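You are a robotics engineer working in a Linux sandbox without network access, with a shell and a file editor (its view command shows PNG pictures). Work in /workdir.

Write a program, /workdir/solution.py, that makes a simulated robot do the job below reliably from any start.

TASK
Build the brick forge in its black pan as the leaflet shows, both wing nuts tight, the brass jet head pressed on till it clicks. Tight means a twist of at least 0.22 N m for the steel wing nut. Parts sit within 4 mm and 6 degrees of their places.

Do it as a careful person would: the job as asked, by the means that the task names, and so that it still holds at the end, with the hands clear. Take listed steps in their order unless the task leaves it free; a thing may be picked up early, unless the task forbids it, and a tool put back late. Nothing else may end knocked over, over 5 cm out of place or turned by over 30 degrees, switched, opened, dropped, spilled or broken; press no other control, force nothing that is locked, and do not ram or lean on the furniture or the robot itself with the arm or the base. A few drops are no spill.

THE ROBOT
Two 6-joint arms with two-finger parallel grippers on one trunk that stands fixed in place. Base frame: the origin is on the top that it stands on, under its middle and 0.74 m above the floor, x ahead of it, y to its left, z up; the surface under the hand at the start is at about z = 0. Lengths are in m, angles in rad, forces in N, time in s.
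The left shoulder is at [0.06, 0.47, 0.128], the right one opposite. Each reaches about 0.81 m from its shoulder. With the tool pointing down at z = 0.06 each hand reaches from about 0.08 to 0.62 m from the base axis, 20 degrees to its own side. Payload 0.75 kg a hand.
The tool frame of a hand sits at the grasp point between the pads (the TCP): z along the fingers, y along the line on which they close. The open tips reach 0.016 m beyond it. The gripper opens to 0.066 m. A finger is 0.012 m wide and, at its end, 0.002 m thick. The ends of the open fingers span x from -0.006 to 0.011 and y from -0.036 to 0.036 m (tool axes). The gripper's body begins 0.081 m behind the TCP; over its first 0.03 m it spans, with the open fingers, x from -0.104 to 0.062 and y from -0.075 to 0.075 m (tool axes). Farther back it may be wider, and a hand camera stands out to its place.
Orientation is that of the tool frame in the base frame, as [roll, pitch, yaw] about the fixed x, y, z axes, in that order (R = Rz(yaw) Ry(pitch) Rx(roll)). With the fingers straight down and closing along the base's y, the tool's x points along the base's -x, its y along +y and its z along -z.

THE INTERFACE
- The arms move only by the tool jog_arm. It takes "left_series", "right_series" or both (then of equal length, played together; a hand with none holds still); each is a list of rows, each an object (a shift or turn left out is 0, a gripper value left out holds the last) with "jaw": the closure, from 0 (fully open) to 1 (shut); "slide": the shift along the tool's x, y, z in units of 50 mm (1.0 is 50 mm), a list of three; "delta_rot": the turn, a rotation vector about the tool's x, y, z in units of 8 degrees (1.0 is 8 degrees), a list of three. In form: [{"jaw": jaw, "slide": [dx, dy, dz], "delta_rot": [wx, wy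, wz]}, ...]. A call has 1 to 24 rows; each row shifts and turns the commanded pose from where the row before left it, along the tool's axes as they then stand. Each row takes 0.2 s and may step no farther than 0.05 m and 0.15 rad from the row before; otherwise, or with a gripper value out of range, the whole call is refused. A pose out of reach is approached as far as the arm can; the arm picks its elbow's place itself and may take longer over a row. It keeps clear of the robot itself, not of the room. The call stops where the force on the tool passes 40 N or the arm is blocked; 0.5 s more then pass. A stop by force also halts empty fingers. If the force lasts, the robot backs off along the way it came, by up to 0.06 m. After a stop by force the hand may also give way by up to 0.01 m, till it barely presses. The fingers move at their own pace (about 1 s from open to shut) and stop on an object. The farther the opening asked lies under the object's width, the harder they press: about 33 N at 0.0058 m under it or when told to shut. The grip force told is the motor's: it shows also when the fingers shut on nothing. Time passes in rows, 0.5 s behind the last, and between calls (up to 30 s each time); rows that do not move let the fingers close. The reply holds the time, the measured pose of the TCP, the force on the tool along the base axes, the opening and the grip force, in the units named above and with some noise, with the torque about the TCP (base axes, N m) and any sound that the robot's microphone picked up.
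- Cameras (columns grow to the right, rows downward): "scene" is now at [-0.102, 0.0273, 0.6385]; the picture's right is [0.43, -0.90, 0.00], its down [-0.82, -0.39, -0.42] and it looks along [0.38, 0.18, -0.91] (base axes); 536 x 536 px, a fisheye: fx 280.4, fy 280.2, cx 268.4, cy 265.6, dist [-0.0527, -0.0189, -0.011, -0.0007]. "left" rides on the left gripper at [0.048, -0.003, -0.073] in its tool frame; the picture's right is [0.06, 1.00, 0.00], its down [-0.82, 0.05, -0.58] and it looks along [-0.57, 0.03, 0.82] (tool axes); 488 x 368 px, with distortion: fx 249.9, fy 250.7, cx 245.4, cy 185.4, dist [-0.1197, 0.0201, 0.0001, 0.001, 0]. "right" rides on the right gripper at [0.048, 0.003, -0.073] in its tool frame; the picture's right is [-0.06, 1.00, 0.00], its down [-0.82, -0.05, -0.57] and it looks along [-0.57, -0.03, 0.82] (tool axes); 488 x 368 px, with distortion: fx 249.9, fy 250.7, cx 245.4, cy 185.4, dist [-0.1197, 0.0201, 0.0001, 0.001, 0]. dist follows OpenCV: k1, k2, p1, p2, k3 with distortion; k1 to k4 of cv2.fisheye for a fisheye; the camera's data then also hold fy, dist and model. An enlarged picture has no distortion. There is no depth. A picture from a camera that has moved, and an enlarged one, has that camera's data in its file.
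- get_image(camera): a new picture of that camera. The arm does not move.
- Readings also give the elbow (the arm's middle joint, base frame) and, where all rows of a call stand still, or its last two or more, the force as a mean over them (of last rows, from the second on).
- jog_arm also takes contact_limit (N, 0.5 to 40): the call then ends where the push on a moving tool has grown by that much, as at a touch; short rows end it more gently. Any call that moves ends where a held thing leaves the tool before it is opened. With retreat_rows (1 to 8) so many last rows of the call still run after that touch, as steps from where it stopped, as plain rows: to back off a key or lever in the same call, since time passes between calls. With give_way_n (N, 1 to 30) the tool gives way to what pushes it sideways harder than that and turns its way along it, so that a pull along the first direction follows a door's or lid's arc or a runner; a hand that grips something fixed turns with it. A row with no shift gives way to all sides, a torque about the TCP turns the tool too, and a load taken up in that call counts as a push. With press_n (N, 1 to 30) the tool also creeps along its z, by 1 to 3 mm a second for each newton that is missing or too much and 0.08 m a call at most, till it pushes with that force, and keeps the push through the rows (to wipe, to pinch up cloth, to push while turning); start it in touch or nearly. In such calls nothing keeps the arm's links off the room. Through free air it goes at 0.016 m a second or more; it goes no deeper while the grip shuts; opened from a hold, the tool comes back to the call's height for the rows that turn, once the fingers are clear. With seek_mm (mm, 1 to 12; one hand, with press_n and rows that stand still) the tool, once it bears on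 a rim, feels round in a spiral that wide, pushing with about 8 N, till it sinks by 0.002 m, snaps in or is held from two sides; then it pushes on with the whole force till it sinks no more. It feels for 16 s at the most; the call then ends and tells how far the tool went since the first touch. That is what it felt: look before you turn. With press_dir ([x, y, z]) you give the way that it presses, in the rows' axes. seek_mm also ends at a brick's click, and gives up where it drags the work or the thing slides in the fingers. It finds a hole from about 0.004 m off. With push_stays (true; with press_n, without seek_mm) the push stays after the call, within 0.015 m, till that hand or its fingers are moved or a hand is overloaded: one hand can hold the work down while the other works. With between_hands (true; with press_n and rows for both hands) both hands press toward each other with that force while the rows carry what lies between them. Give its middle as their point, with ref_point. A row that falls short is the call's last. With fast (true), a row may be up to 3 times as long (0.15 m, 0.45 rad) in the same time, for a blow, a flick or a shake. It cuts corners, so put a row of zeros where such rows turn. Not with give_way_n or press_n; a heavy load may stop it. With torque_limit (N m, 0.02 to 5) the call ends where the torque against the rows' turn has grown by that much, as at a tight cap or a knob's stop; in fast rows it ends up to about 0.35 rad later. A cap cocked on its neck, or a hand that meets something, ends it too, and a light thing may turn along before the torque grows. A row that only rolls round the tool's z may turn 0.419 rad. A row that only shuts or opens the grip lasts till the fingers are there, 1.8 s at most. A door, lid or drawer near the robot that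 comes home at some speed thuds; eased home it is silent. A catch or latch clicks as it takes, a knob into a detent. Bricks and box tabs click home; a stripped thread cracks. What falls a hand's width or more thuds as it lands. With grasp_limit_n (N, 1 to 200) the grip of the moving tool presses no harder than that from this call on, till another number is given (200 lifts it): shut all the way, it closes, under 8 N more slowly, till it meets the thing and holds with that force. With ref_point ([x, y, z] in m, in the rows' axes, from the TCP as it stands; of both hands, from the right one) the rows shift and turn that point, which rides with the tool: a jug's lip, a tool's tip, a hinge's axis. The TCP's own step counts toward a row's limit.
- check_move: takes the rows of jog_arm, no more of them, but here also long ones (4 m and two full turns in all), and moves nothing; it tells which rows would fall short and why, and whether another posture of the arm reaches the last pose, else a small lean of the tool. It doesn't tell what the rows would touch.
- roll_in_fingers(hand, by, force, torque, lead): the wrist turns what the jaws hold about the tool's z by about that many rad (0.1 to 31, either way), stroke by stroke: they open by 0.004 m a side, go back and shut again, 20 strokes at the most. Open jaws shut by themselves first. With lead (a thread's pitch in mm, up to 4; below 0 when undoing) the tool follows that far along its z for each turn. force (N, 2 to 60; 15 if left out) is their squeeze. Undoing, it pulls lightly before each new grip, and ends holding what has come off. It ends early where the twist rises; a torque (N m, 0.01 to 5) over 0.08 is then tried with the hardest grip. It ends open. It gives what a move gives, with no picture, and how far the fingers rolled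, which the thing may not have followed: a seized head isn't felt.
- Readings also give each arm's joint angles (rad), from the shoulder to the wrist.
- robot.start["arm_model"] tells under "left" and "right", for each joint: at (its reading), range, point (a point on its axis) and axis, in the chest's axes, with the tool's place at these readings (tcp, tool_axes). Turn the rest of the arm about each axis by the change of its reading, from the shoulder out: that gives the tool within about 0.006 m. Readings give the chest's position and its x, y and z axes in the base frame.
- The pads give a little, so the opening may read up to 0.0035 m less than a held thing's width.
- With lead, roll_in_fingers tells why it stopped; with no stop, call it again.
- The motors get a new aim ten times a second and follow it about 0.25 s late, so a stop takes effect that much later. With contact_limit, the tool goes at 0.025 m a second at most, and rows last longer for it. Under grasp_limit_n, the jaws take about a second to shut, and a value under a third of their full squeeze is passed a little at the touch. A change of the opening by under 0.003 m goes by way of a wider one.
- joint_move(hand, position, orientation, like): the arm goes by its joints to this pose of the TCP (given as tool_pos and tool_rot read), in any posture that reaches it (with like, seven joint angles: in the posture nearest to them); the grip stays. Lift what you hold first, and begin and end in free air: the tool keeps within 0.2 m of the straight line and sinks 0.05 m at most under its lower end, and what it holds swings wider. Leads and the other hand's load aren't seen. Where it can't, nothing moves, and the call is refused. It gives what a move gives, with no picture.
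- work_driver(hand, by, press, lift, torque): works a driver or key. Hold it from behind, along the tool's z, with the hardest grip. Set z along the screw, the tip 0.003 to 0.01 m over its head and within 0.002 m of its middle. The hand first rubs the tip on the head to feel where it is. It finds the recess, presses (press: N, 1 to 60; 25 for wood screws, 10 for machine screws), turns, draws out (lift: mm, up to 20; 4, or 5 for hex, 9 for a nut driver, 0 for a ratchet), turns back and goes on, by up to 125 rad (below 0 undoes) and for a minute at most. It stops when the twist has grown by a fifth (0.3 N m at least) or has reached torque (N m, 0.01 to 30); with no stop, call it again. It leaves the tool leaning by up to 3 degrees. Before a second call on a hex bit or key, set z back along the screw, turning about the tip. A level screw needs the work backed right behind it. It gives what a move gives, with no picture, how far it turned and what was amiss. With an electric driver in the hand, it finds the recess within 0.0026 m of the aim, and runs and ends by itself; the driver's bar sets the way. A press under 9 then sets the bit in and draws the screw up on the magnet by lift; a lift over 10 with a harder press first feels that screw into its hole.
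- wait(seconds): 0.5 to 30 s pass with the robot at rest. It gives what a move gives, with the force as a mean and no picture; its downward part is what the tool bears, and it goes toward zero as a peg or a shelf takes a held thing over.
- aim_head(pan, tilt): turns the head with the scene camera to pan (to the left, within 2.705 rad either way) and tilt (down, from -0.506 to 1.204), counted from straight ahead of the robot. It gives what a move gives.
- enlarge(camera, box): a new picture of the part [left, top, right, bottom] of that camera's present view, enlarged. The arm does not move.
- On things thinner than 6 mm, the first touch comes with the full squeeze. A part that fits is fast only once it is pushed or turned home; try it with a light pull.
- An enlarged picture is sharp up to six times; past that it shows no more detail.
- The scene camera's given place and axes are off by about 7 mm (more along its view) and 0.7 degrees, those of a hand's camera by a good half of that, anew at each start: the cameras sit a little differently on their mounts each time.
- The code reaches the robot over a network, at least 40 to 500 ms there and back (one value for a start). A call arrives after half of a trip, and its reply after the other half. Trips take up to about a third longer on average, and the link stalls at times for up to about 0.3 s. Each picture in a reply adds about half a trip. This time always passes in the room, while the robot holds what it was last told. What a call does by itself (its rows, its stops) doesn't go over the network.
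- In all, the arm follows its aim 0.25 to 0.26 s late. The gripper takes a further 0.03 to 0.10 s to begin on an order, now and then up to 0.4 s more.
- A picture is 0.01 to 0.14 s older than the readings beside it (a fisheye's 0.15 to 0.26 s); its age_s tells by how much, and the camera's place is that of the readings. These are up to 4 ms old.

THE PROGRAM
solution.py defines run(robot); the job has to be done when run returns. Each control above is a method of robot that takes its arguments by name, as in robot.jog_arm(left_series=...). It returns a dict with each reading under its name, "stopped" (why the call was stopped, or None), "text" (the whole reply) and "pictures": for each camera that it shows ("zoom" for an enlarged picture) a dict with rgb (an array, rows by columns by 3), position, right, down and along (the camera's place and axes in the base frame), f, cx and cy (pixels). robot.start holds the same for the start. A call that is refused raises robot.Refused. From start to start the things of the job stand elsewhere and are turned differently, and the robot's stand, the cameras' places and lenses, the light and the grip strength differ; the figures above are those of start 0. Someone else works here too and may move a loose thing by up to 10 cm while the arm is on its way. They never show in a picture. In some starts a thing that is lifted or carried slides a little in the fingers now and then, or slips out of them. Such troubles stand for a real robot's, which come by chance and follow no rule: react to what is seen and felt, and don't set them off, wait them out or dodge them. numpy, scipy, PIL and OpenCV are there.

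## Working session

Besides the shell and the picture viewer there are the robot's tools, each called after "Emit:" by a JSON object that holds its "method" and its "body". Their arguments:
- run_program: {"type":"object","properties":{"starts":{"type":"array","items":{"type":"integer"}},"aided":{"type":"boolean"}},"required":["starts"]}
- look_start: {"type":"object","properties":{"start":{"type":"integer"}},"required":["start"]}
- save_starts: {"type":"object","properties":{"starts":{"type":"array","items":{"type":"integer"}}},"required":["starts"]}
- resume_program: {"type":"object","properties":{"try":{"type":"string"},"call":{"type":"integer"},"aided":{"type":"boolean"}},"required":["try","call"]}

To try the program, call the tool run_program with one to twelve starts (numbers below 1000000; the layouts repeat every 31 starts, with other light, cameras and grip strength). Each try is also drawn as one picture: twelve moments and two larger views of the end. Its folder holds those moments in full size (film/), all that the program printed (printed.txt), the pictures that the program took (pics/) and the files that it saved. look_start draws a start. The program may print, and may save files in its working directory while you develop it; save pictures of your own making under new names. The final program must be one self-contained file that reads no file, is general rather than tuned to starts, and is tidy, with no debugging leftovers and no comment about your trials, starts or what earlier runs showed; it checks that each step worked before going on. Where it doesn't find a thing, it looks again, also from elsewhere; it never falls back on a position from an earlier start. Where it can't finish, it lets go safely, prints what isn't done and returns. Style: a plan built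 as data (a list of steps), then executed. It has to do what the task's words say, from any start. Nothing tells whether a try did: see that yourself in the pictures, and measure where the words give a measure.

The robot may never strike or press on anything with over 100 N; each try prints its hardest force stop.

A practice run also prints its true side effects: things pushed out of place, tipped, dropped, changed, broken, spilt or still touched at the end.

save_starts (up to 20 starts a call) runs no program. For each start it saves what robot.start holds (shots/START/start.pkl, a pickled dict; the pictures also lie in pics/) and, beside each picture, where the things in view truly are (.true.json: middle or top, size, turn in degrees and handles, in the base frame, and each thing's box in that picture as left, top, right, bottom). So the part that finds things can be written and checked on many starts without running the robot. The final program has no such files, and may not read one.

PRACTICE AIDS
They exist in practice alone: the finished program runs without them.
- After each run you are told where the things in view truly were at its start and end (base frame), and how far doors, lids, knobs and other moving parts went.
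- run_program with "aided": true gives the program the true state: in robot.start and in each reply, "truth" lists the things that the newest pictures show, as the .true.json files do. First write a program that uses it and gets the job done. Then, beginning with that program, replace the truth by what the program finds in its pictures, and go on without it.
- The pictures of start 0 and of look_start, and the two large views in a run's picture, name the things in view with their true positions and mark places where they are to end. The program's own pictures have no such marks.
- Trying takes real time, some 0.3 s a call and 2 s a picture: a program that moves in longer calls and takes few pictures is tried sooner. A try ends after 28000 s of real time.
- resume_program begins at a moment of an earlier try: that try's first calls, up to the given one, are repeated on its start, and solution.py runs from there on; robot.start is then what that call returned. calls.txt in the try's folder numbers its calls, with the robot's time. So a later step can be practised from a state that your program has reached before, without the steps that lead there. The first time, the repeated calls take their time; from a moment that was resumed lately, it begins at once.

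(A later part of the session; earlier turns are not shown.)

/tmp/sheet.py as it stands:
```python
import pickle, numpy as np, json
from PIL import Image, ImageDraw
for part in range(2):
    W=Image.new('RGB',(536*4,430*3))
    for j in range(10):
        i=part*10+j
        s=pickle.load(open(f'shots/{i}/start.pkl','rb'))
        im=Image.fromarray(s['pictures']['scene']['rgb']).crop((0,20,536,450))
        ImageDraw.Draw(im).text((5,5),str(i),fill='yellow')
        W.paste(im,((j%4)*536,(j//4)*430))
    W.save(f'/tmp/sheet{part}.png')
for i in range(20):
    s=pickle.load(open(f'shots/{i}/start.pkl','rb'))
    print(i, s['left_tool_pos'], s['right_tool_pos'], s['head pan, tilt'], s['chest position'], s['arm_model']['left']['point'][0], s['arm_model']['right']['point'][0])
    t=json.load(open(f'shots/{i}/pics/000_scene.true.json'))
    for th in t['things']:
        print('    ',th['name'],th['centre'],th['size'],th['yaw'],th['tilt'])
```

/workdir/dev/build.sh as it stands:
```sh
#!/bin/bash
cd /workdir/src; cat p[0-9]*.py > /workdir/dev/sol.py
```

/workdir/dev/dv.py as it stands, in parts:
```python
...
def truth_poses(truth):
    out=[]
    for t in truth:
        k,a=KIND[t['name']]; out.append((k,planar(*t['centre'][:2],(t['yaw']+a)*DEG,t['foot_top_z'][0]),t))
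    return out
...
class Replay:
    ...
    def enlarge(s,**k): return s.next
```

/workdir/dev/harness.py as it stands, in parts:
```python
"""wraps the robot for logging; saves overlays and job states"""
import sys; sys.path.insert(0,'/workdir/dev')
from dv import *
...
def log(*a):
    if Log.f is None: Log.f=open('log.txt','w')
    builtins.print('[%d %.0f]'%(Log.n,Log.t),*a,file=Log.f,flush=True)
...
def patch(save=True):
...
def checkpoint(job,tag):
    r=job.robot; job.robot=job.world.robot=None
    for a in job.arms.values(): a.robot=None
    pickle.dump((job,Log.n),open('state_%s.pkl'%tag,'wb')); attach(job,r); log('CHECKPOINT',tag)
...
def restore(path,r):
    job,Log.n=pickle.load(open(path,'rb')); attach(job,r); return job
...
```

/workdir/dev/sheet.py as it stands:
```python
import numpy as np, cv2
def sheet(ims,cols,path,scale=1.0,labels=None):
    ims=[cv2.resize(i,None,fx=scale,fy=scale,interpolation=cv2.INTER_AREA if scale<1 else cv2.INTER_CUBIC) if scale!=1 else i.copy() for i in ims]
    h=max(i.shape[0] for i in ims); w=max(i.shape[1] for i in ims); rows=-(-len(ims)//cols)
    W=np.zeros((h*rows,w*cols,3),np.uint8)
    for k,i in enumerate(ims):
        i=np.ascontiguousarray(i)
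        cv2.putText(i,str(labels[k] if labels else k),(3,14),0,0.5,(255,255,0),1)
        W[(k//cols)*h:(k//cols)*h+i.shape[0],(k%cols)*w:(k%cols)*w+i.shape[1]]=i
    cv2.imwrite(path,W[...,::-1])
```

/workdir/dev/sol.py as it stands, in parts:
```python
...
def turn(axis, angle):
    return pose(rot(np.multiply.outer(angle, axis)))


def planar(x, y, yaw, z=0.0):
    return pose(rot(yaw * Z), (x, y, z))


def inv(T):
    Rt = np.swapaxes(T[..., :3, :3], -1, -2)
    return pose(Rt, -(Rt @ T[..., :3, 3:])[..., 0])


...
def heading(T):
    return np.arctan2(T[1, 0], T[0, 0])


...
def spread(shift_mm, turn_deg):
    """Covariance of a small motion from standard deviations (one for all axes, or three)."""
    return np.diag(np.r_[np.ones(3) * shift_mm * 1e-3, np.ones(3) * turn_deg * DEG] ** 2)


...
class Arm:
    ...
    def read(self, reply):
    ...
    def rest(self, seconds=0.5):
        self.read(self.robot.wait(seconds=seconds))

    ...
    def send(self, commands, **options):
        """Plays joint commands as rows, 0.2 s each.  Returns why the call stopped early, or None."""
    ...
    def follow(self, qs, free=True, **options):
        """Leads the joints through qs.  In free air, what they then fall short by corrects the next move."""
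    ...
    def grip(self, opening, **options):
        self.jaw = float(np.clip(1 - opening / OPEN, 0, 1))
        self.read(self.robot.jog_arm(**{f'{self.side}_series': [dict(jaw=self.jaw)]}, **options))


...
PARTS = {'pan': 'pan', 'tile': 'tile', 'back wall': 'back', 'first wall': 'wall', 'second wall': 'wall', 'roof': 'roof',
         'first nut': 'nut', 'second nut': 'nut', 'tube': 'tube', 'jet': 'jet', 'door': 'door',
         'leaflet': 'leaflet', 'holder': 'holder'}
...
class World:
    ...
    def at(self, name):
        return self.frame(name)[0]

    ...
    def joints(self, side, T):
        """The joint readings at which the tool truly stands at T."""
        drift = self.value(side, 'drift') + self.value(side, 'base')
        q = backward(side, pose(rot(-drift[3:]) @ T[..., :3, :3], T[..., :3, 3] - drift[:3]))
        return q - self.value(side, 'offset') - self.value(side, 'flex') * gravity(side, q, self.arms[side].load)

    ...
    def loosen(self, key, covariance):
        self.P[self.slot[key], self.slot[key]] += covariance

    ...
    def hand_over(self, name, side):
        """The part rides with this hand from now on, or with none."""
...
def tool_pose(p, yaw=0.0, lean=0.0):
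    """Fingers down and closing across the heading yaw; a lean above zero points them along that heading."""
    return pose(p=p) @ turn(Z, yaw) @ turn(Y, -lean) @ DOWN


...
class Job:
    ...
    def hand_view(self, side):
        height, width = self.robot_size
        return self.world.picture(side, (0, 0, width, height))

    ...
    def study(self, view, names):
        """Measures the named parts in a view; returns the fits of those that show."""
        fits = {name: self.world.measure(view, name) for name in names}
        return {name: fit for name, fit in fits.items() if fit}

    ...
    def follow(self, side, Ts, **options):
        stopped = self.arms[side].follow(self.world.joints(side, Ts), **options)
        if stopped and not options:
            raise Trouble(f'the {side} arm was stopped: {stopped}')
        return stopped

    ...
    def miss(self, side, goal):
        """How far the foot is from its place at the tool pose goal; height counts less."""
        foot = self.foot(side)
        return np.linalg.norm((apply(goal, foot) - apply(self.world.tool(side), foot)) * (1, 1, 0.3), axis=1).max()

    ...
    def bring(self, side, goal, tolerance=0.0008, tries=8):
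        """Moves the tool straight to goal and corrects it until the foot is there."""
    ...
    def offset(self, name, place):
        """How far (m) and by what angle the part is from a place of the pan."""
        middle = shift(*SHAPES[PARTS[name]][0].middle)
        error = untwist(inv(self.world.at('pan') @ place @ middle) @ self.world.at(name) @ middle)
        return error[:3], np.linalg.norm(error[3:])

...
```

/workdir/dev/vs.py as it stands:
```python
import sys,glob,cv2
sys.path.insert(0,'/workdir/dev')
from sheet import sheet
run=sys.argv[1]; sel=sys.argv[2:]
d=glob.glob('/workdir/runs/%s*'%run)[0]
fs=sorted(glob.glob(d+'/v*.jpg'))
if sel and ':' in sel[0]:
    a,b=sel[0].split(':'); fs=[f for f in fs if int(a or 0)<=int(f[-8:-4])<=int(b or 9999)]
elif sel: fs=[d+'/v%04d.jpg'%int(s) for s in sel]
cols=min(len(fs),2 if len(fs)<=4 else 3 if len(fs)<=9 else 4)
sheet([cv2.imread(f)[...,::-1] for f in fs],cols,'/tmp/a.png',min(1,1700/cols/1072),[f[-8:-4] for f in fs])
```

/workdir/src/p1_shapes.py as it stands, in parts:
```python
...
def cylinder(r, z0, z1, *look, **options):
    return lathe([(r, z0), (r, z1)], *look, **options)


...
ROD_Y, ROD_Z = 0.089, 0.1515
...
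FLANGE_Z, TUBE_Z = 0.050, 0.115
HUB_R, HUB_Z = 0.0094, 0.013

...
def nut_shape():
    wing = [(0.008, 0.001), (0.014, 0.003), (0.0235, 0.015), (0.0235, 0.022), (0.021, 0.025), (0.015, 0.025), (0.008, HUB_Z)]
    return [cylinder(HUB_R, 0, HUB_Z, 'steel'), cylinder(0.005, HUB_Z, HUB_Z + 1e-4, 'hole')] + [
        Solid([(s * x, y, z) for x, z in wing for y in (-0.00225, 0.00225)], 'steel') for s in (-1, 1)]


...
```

View /tmp/a.png

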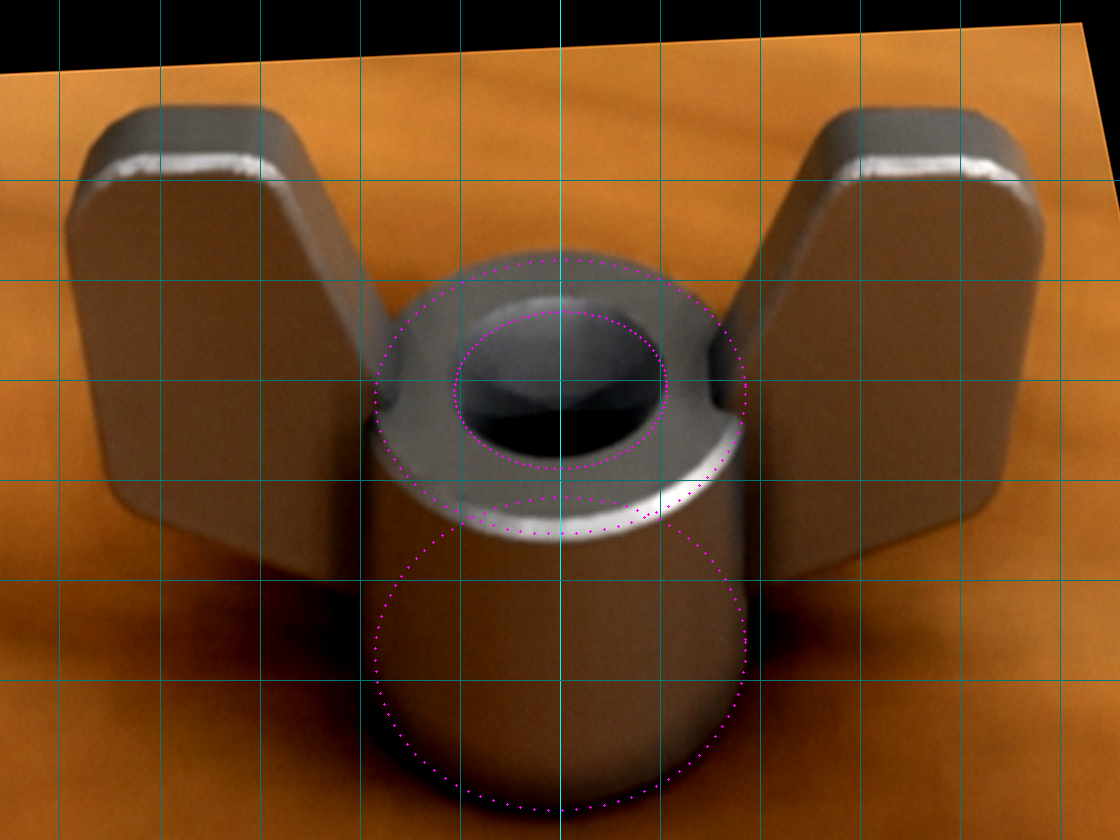

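```bash
cd /workdir; python3 - <<'EOF'
import re
p='src/p1_shapes.py'; s=open(p).read()
s=s.replace("""    wing = [(0.008, 0.001), (0.014, 0.003), (0.0235, 0.015), (0.0235, 0.022), (0.021, 0.025), (0.015, 0.025), (0.008, HUB_Z)]
    return [cylinder(HUB_R, 0, HUB_Z, 'steel'), cylinder(0.005, HUB_Z""","""    wing = [(0.008, 0.0035), (0.0213, 0.0085), (0.0236, 0.0225), (0.0215, 0.025), (0.0145, 0.025), (0.008, HUB_Z)]
    return [cylinder(HUB_R, 0, HUB_Z, 'steel'), cylinder(0.0053, HUB_Z""").replace("HUB_R, HUB_Z = 0.0094, 0.013","HUB_R, HUB_Z = 0.0093, 0.0132")
open(p,'w').write(s)
EOF
bash dev/build.sh; cat > solution.py <<'EOF'
import sys; sys.path.insert(0,'/workdir/dev')
from harness import *
patch()
def tr(robot,key):
    log('TRUTH',[(t['centre'],t['yaw'],t['tilt'],t['foot_top_z']) for t in robot.truth if key in t['name']][-1])
@guarded
def run(robot):
    job=restore('/workdir/runs/013_start0/state_nutturned.pkl',robot); w=job.world
    name='second nut'; side='left'; arm=job.arms[side]; arm.rest()
    place=planar(0,ROD_Y,0,ROD_Z)
    for k in range(16):
        arm.grip(.058); w.hand_over(name,None); w.loosen(name,spread(.5,1))
        N=w.at(name); z=(inv(w.at('pan'))@N)[2,3]
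        goal=w.at('pan')@planar(0,ROD_Y,heading(inv(w.at('pan'))@N),z)@tool_pose((0,0,.0195))
        gs=[goal,goal@turn(Z,np.pi)]; q6=[w.joints(side,g)[5] for g in gs]; i=int(np.argmin(np.abs(np.array(q6)-(arm.q[5]-np.pi)))); goal=gs[i]
        arm.follow(np.linspace(arm.q,np.r_[arm.q[:5],q6[i]],24)[1:])
        log('miss',job.miss(side,goal)*1e3)
        job.bring(side,goal,.001,3)
        if k%3==0: job.study(job.hand_view(side),['pan','roof',name]); tr(robot,'nut'); log('off',job.offset(name,place)[0]*1e3)
        arm.grip(0); w.hand_over(name,side); w.loosen(name,spread(.5,1))
        if k==10: checkpoint(job,'late')
        stop=arm.follow(np.linspace(arm.q,np.r_[arm.q[:5],arm.q[5]+np.pi],25)[1:],free=False,torque_limit=.12)
        log('turn',k,arm.q[5],arm.command[5],arm.force,arm.torque,arm.opening,job.offset(name,place)[0]*1e3)
        if stop:
            log(arm.reply['text']); break
    job.study(job.hand_view(side),['pan','roof',name]); tr(robot,'nut')
    checkpoint(job,'seated')
    for k in range(3):
        arm.rest(); log('rest',arm.q[5],arm.torque)
    for k in range(8):
        arm.send([arm.command+np.r_[0,0,0,0,0,.05]]); log('step',round(arm.q[5],3),round(arm.command[5],3),arm.force,arm.torque,arm.opening)
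        job.hand_view(side); tr(robot,'nut')
EOF
```

```text
(no output)
```

Emit:
{"method": "resume_program", "body": {"try": "013_start0", "call": 312, "aided": true}}

```text
start 0: the program ran to its end; ended at 747 s after 111 calls; force stops 0; side effects: bf nut2 is still touched; picture: runs/014_start0/film.png
truly, at the start (base frame, m): orange hearth tile middle [0.443, 0.178, 0.013], turned 71.0 degrees; back wall brick middle [0.579, 0.315, 0.043], turned -83.0 degrees; long wall brick middle [0.308, 0.299, 0.043], turned -101.0 degrees; long wall brick middle [0.291, 0.393, 0.043], turned -93.0 degrees; orange door brick middle [0.165, 0.109, 0.028], turned 103.0 degrees; forge roof middle [0.355, -0.26, 0.031], turned 173.0 degrees; burner tube middle [0.168, -0.312, 0.058], turned -127.0 degrees; steel wing nut middle [0.117, 0.005, 0.013], turned 21.0 degrees; steel wing nut middle [0.027, 0.262, 0.013], turned -72.0 degrees; brass jet head middle [0.233, -0.058, 0.027], turned -38.0 degrees; leaflet middle [0.601, -0.355, 0.133], turned -91.0 degrees
truly, at the end (base frame, m): orange hearth tile middle [0.369, 0.001, 0.041], turned 90.0 degrees; back wall brick middle [0.462, 0.001, 0.071], turned -90.0 degrees; long wall brick middle [0.37, -0.047, 0.071], turned -90.0 degrees; long wall brick middle [0.369, 0.048, 0.071], turned -90.0 degrees; orange door brick middle [0.165, 0.109, 0.028], turned 103.0 degrees; forge roof middle [0.386, 0.001, 0.145], turned -90.0 degrees; burner tube middle [0.168, -0.312, 0.058], turned -127.0 degrees; steel wing nut middle [0.117, 0.005, 0.013], turned 21.0 degrees; steel wing nut middle [0.387, 0.089, 0.152], turned -72.0 degrees; brass jet head middle [0.233, -0.058, 0.027], turned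 -38.0 degrees; leaflet middle [0.601, -0.355, 0.133], turned -91.0 degrees
cpu 5 sim 747 calls 423
```

```bash
cd /workdir; grep -v "  mv " runs/014_start0/log.txt | cut -c1-330
```

```text
[316 493] miss 2.260134609930154
[319 495] look left | pan 0.85/42  | roof 0.82/91 [0.6, -0.0, -1.7, -0.0, 0.2, -0.0] | second nut 0.87/164 
[319 495] TRUTH ([0.386, 0.089, 0.159], 166.0, 0, [0.146, 0.171])
[319 495] off [-0.54 -0.01 -3.58]
[321 503] turn 0 2.488759221339612 2.4981783573740675 [-5.   5.8  2.8] [ 0.05 -0.04  0.03] 0.0178 [ 0.8   0.18 -4.9 ]
[324 515] miss 1.7389396977233311
[327 525] turn 1 2.469761433521086 2.4797880525345226 [ 10.4 -10.5  -2.7] [0.   0.03 0.02] 0.0176 [ 0.47  1.22 -5.35]
[330 538] miss 1.0464083759796556
[335 547] turn 2 2.4609897801532936 2.4749360381520984 [-8.   7.4  0. ] [-0.19 -0.15  0.05] 0.018 [ 1.26 -0.37 -6.45]
[338 559] miss 2.790244440549417
[340 560] look left | pan 0.82/40  | roof 0.82/95 [1.3, -0.1, -2.0, 0.0, 0.2, 0.1] | second nut 0.88/157 [-1.8, 0.7, 0.1, -1.4, -2.6, -1.4]
[340 560] TRUTH ([0.387, 0.089, 0.157], -14.0, 0, [0.145, 0.17])
[340 560] off [-0.64  0.14 -4.68]
[342 569] turn 3 2.458736114016366 2.4694336748889816 [ 7.1 -6.7 -7.6] [-0.05 -0.01  0.07] 0.0178 [ 0.57  0.42 -5.59]
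[344 576] miss 3.5265009516816934
[348 584] turn 4 2.499012494736159 2.5054551484570227 [-4.6  4.9 -0.7] [-0.01 -0.22  0.1 ] 0.0177 [ 4.13 -0.1  -6.63]
[351 596] miss 1.2565733184696628
[356 606] turn 5 2.4976547566885174 2.506273572392743 [ 1.4 -0.2  0.2] [ 0.04 -0.01  0.02] 0.0175 [-2.48  1.39 -7.18]
[359 618] miss 2.842666296196215
[363 621] look left | pan 0.86/41  | roof 0.84/92 [1.0, -0.2, -2.3, 0.0, 0.2, 0.0] | second nut 0.90/160 [-2.7, -0.2, 0.3, -1.2, 0.9, 1.2]
[363 621] TRUTH ([0.386, 0.089, 0.155], 167.0, 0, [0.143, 0.168])
[363 621] off [-0.79  0.27 -6.25]
[365 628] turn 6 2.500457307025081 2.508135618001219 [ 3.2 -1.5  0.6] [0.24 0.   0.07] 0.0174 [ 1.2  -0.01 -7.68]
[368 640] miss 0.9048126570251211
[370 647] turn 7 2.4777912609213946 2.4825825161968806 [-5.2  4.8  0.3] [-0.01 -0.09  0.04] 0.0177 [ 0.73  0.82 -8.34]
[373 659] miss 1.8967024975464581
[378 669] turn 8 2.477694221356185 2.483235655861744 [ 1.9 -0.6 -3.5] [-0.25 -0.1   0.07] 0.0176 [ 0.43  0.9  -8.89]
[381 681] miss 1.7485489962597591
[385 684] look left | pan 0.84/41  | roof 0.85/95 [0.8, -0.1, -1.8, 0.0, 0.2, 0.0] | second nut 0.88/163 [0.1, -0.5, -0.2, 1.0, -3.1, 1.7]
[385 684] TRUTH ([0.386, 0.089, 0.153], -12.0, 0, [0.141, 0.166])
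[385 684] off [-0.7   0.2  -8.16]
[388 693] turn 9 2.486994313187524 2.493766304788398 [-5.3  5.8  0.7] [-0.01 -0.12  0.06] 0.018 [ 1.01 -0.06 -9.66]
[391 705] miss 2.8874049775657715
[395 709] CHECKPOINT late
[396 716] turn 10 2.441727680869919 2.453992120844179 [ 5.2 -5.8 -0.6] [0.08 0.16 0.07] 0.0175 [ -0.09   1.76 -10.17]
[399 728] miss 1.9632017777502977
[403 735] STOPPED stopped in row 12 (left hand): the torque grew by the amount asked; the commanded pose is now the measured one
[403 735] turn 11 0.5953491016734127 0.5953491016734127 [ 2.  -1.4  2.7] [ 0.1   0.14 -0.07] 0.0174 [  1.89   1.68 -10.22]
[403 735] time_s: 734.9
left_tool_pos: [0.3876, 0.0911, 0.1613]
left_tool_rot: [-3.103, 0.004, 1.7]
left_contact_force: [2.0, -1.4, 2.7]
left_torque: [0.1, 0.14, -0.07]
left_opening: 0.0174
left_gripper_force: 32.9
left_joint angles: [0.845, 0.538, 0.0, 1.016, 0.033, 1.609, -0.595]
left_elbow: [0.1947, 0.3191, 0.3573]
right_tool_pos: [0.2813, -0.5074, 0.3206]
right_tool_rot: [3.135, 0.021, 2.956]
right_contact_force: [0.5, 0.5, -1.0]
right_torque: [0.01, -0.02, 0.0]
right_opening: 0.0367
right_gripper_force: 0.1
right_joint angles: [-0.173, -0.408, 0.0, 1.663, 0.007, 1.866, 0.014]
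right_elbow: [-0.0039, -0.4596, 0.4253]
left joints allow a turn about the tool's z of: [2.443, -3.491]
chest position: [-0.0001, 0.0002, 0.1281]
chest axes: [[1.0, 0.0, 0.0], [0.0, 1.0, 0.0], [0.0, 0.0, 1.0]]
head pan, tilt: [0.0, 1.1]
stopped in row 12 (left hand): the torque grew by the amount asked; the commanded pose is now the measured one
[404 735] look left | pan 0.88/121  | roof 0.60/60  | second nut 0.51/139 [1.5, -1.4, -3.0, 0.7, 1.6, 0.3]
[404 735] TRUTH ([0.386, 0.089, 0.152], -66.0, 0, [0.139, 0.164])
[404 735] CHECKPOINT seated
[405 737] rest 0.5917341396369945 [ 0.03  0.18 -0.06]
[406 738] rest 0.5897358127336342 [ 0.1   0.21 -0.03]
[407 739] rest 0.5897358127336342 [ 0.05  0.15 -0.04]
[408 740] step 0.623 0.645 [ 0.6 -2.   2.9] [0.01 0.06 0.06] 0.0172
[409 740] TRUTH ([0.387, 0.089, 0.152], -68.0, 0, [0.139, 0.164])
[410 741] step 0.67 0.695 [ 0.5 -1.7  1.5] [-0.02 -0.07  0.08] 0.0172
[411 741] TRUTH ([0.387, 0.089, 0.152], -71.0, 0, [0.139, 0.164])
[412 742] step 0.7 0.745 [-1.8  0.8 -0.6] [-0.03 -0.06  0.31] 0.0174
[413 742] TRUTH ([0.387, 0.089, 0.152], -72.0, 0, [0.139, 0.164])
[414 743] step 0.75 0.795 [-2.3  1.6 -1.5] [-0.06 -0.11  0.27] 0.0175
[415 743] TRUTH ([0.387, 0.089, 0.152], -72.0, 0, [0.139, 0.164])
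[416 744] step 0.803 0.845 [-2.5  1.1 -1.4] [-0.09 -0.12  0.25] 0.0176
[417 744] TRUTH ([0.387, 0.089, 0.152], -72.0, 0, [0.139, 0.164])
[418 744] step 0.86 0.895 [-3.   2.3 -2. ] [-0.09 -0.12  0.23] 0.0176
[419 744] TRUTH ([0.387, 0.089, 0.152], -72.0, 0, [0.139, 0.164])
[420 746] step 0.917 0.945 [-4.1  4.7 -5.6] [-0.17 -0.1   0.16] 0.0176
[421 746] TRUTH ([0.387, 0.089, 0.152], -72.0, 0, [0.139, 0.164])
[422 747] step 0.969 0.995 [-1.7  0.6  0.7] [-0.01 -0.02  0.14] 0.0176
[423 747] TRUTH ([0.387, 0.089, 0.152], -72.0, 0, [0.139, 0.164])
```

```bash
cd /workdir; cat > solution.py <<'EOF'
import sys; sys.path.insert(0,'/workdir/dev')
from harness import *
def tr(robot,key):
    return [(t['centre'],t['yaw'],t['tilt'],t['foot_top_z']) for t in robot.truth if key in t['name']][-1]
@guarded
def run(robot):
    c=.995
    for k in range(40):
        r=robot.jog_arm(left_series=[dict(delta_rot=[0,0,.03/(8*DEG)])]); c+=.03
        if k%2==0 or r['left_torque'][2]>.35: robot.enlarge(camera='left',box=[150,80,340,224])
        log(k,round(c,3),round(c+r['left_joint angles'][6],3),r['left_torque'],r['left_contact_force'],r['left_opening'],r['left_tool_pos'],tr(robot,'nut'))
        if r['stopped'] or r['left_torque'][2]>1.3: break
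EOF
```

```text
(no output)
```

Emit:
{"method": "resume_program", "body": {"try": "014_start0", "call": 423, "aided": true}}

```text
start 0: the program ran to its end; ended at 746 s after 2 calls; force stops 0; side effects: bf nut2 is still touched; picture: runs/015_start0/film.png
truly, at the start (base frame, m): orange hearth tile middle [0.443, 0.178, 0.013], turned 71.0 degrees; back wall brick middle [0.579, 0.315, 0.043], turned -83.0 degrees; long wall brick middle [0.308, 0.299, 0.043], turned -101.0 degrees; long wall brick middle [0.291, 0.393, 0.043], turned -93.0 degrees; orange door brick middle [0.165, 0.109, 0.028], turned 103.0 degrees; forge roof middle [0.355, -0.26, 0.031], turned 173.0 degrees; burner tube middle [0.168, -0.312, 0.058], turned -127.0 degrees; steel wing nut middle [0.117, 0.005, 0.013], turned 21.0 degrees; steel wing nut middle [0.027, 0.262, 0.013], turned -72.0 degrees; brass jet head middle [0.233, -0.058, 0.027], turned -38.0 degrees; leaflet middle [0.601, -0.355, 0.133], turned -91.0 degrees
truly, at the end (base frame, m): orange hearth tile middle [0.369, 0.001, 0.041], turned 90.0 degrees; back wall brick middle [0.462, 0.001, 0.071], turned -90.0 degrees; long wall brick middle [0.37, -0.047, 0.071], turned -90.0 degrees; long wall brick middle [0.369, 0.048, 0.071], turned -90.0 degrees; orange door brick middle [0.165, 0.109, 0.028], turned 103.0 degrees; forge roof middle [0.386, 0.001, 0.145], turned -90.0 degrees; burner tube middle [0.168, -0.312, 0.058], turned -127.0 degrees; steel wing nut middle [0.117, 0.005, 0.013], turned 21.0 degrees; steel wing nut middle [0.387, 0.089, 0.152], turned -71.0 degrees; brass jet head middle [0.233, -0.058, 0.027], turned -38.0 degrees; leaflet middle [0.601, -0.355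, 0.133], turned -91.0 degrees
cpu 0 sim 745 calls 2
```

```bash
cd /workdir; cat runs/015_start0/log.txt | cut -c1-220
```

```text
[2 745] 0 1.025 0.119 [0.15, -0.48, 1.57] [-6.1, 1.9, -0.6] 0.0183 [0.3876, 0.095, 0.162] ([0.387, 0.089, 0.152], -71.0, 0, [0.139, 0.164])
```

```bash
cd /workdir; tail -28 runs/015_start0/calls.txt | tr '\n' ';'; echo; tail -26 runs/014_start0/calls.txt| tr '\n' ';'; ls runs/015_start0/pics | tail -4; ls runs/014_start0/pics | tail -2; python3 -c "
import cv2,glob,sys; sys.path.insert(0,'dev')
from sheet import sheet
fs=[sorted(glob.glob('runs/014_start0/pics/*zoom.png'))[-1],sorted(glob.glob('runs/015_start0/pics/*zoom.png'))[-1]]
sheet([cv2.imread(f)[...,::-1] for f in fs],2,'/tmp/a.png')
import pickle; r=pickle.load(open('runs/015_start0/recs.pkl','rb'))[0]; print(r[0][3]['text'])
"
```

```text
398 721.4 s jog_arm;399 726.4 s jog_arm;400 727.2 s jog_arm;401 728.1 s jog_arm;402 729.5 s jog_arm;403 732.9 s jog_arm;404 733.0 s enlarge;405 734.7 s wait;406 735.8 s wait;407 736.9 s wait;408 737.7 s jog_arm;409 737.8 s enlarge;410 738.6 s jog_arm;411 738.7 s enlarge;412 739.6 s jog_arm;413 739.7 s enlarge;414 740.5 s jog_arm;415 740.6 s enlarge;416 741.5 s jog_arm;417 741.6 s enlarge;418 742.5 s jog_arm;419 742.6 s enlarge;420 743.4 s jog_arm;421 743.5 s enlarge;422 744.4 s jog_arm;423 744.5 s enlarge;424 745.3 s jog_arm;425 745.4 s enlarge;
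398 723.1 s jog_arm;399 728.1 s jog_arm;400 729.0 s jog_arm;401 729.8 s jog_arm;402 731.2 s jog_arm;403 734.9 s jog_arm;404 735.1 s enlarge;405 736.7 s wait;406 737.8 s wait;407 738.9 s wait;408 739.7 s jog_arm;409 739.8 s enlarge;410 740.7 s jog_arm;411 740.8 s enlarge;412 741.7 s jog_arm;413 741.8 s enlarge;414 742.6 s jog_arm;415 742.7 s enlarge;416 743.6 s jog_arm;417 743.7 s enlarge;418 744.5 s jog_arm;419 744.6 s enlarge;420 745.5 s jog_arm;421 745.6 s enlarge;422 746.6 s jog_arm;423 746.7 s enlarge;478_zoom.json
478_zoom.png
480_zoom.json
480_zoom.png
476_zoom.json
476_zoom.png
time_s: 745.3
left_tool_pos: [0.3876, 0.095, 0.162]
left_tool_rot: [-3.1, 0.009, 1.396]
left_contact_force: [-6.1, 1.9, -0.6]
left_torque: [0.15, -0.48, 1.57]
left_opening: 0.0183
left_gripper_force: 33.0
left_joint angles: [0.84, 0.532, 0.0, 1.023, 0.031, 1.616, -0.906]
left_elbow: [0.1976, 0.3194, 0.3561]
right_tool_pos: [0.2813, -0.5074, 0.3206]
right_tool_rot: [3.135, 0.021, 2.956]
right_contact_force: [0.3, -0.6, -0.6]
right_torque: [0.0, 0.0, 0.02]
right_opening: 0.0367
right_gripper_force: 0.1
right_joint angles: [-0.173, -0.408, 0.0, 1.663, 0.007, 1.866, 0.014]
right_elbow: [-0.0039, -0.4596, 0.4253]
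left joints allow a turn about the tool's z of: [1.92, -4.014]
chest position: [-0.0001, 0.0002, 0.1281]
chest axes: [[1.0, 0.0, 0.0], [0.0, 1.0, 0.0], [0.0, 0.0, 1.0]]
head pan, tilt: [0.0, 1.1]
```

View /tmp/a.png

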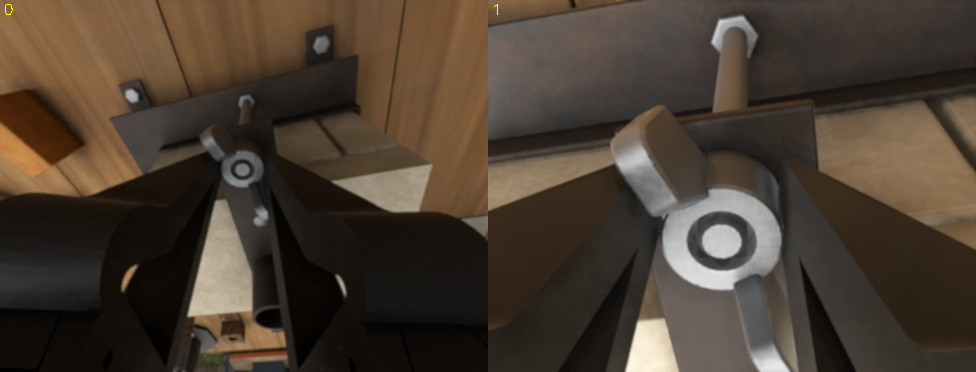

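```bash
cd /workdir; python3 dev/vs.py 014 340 404
```

```text
(no output)
```

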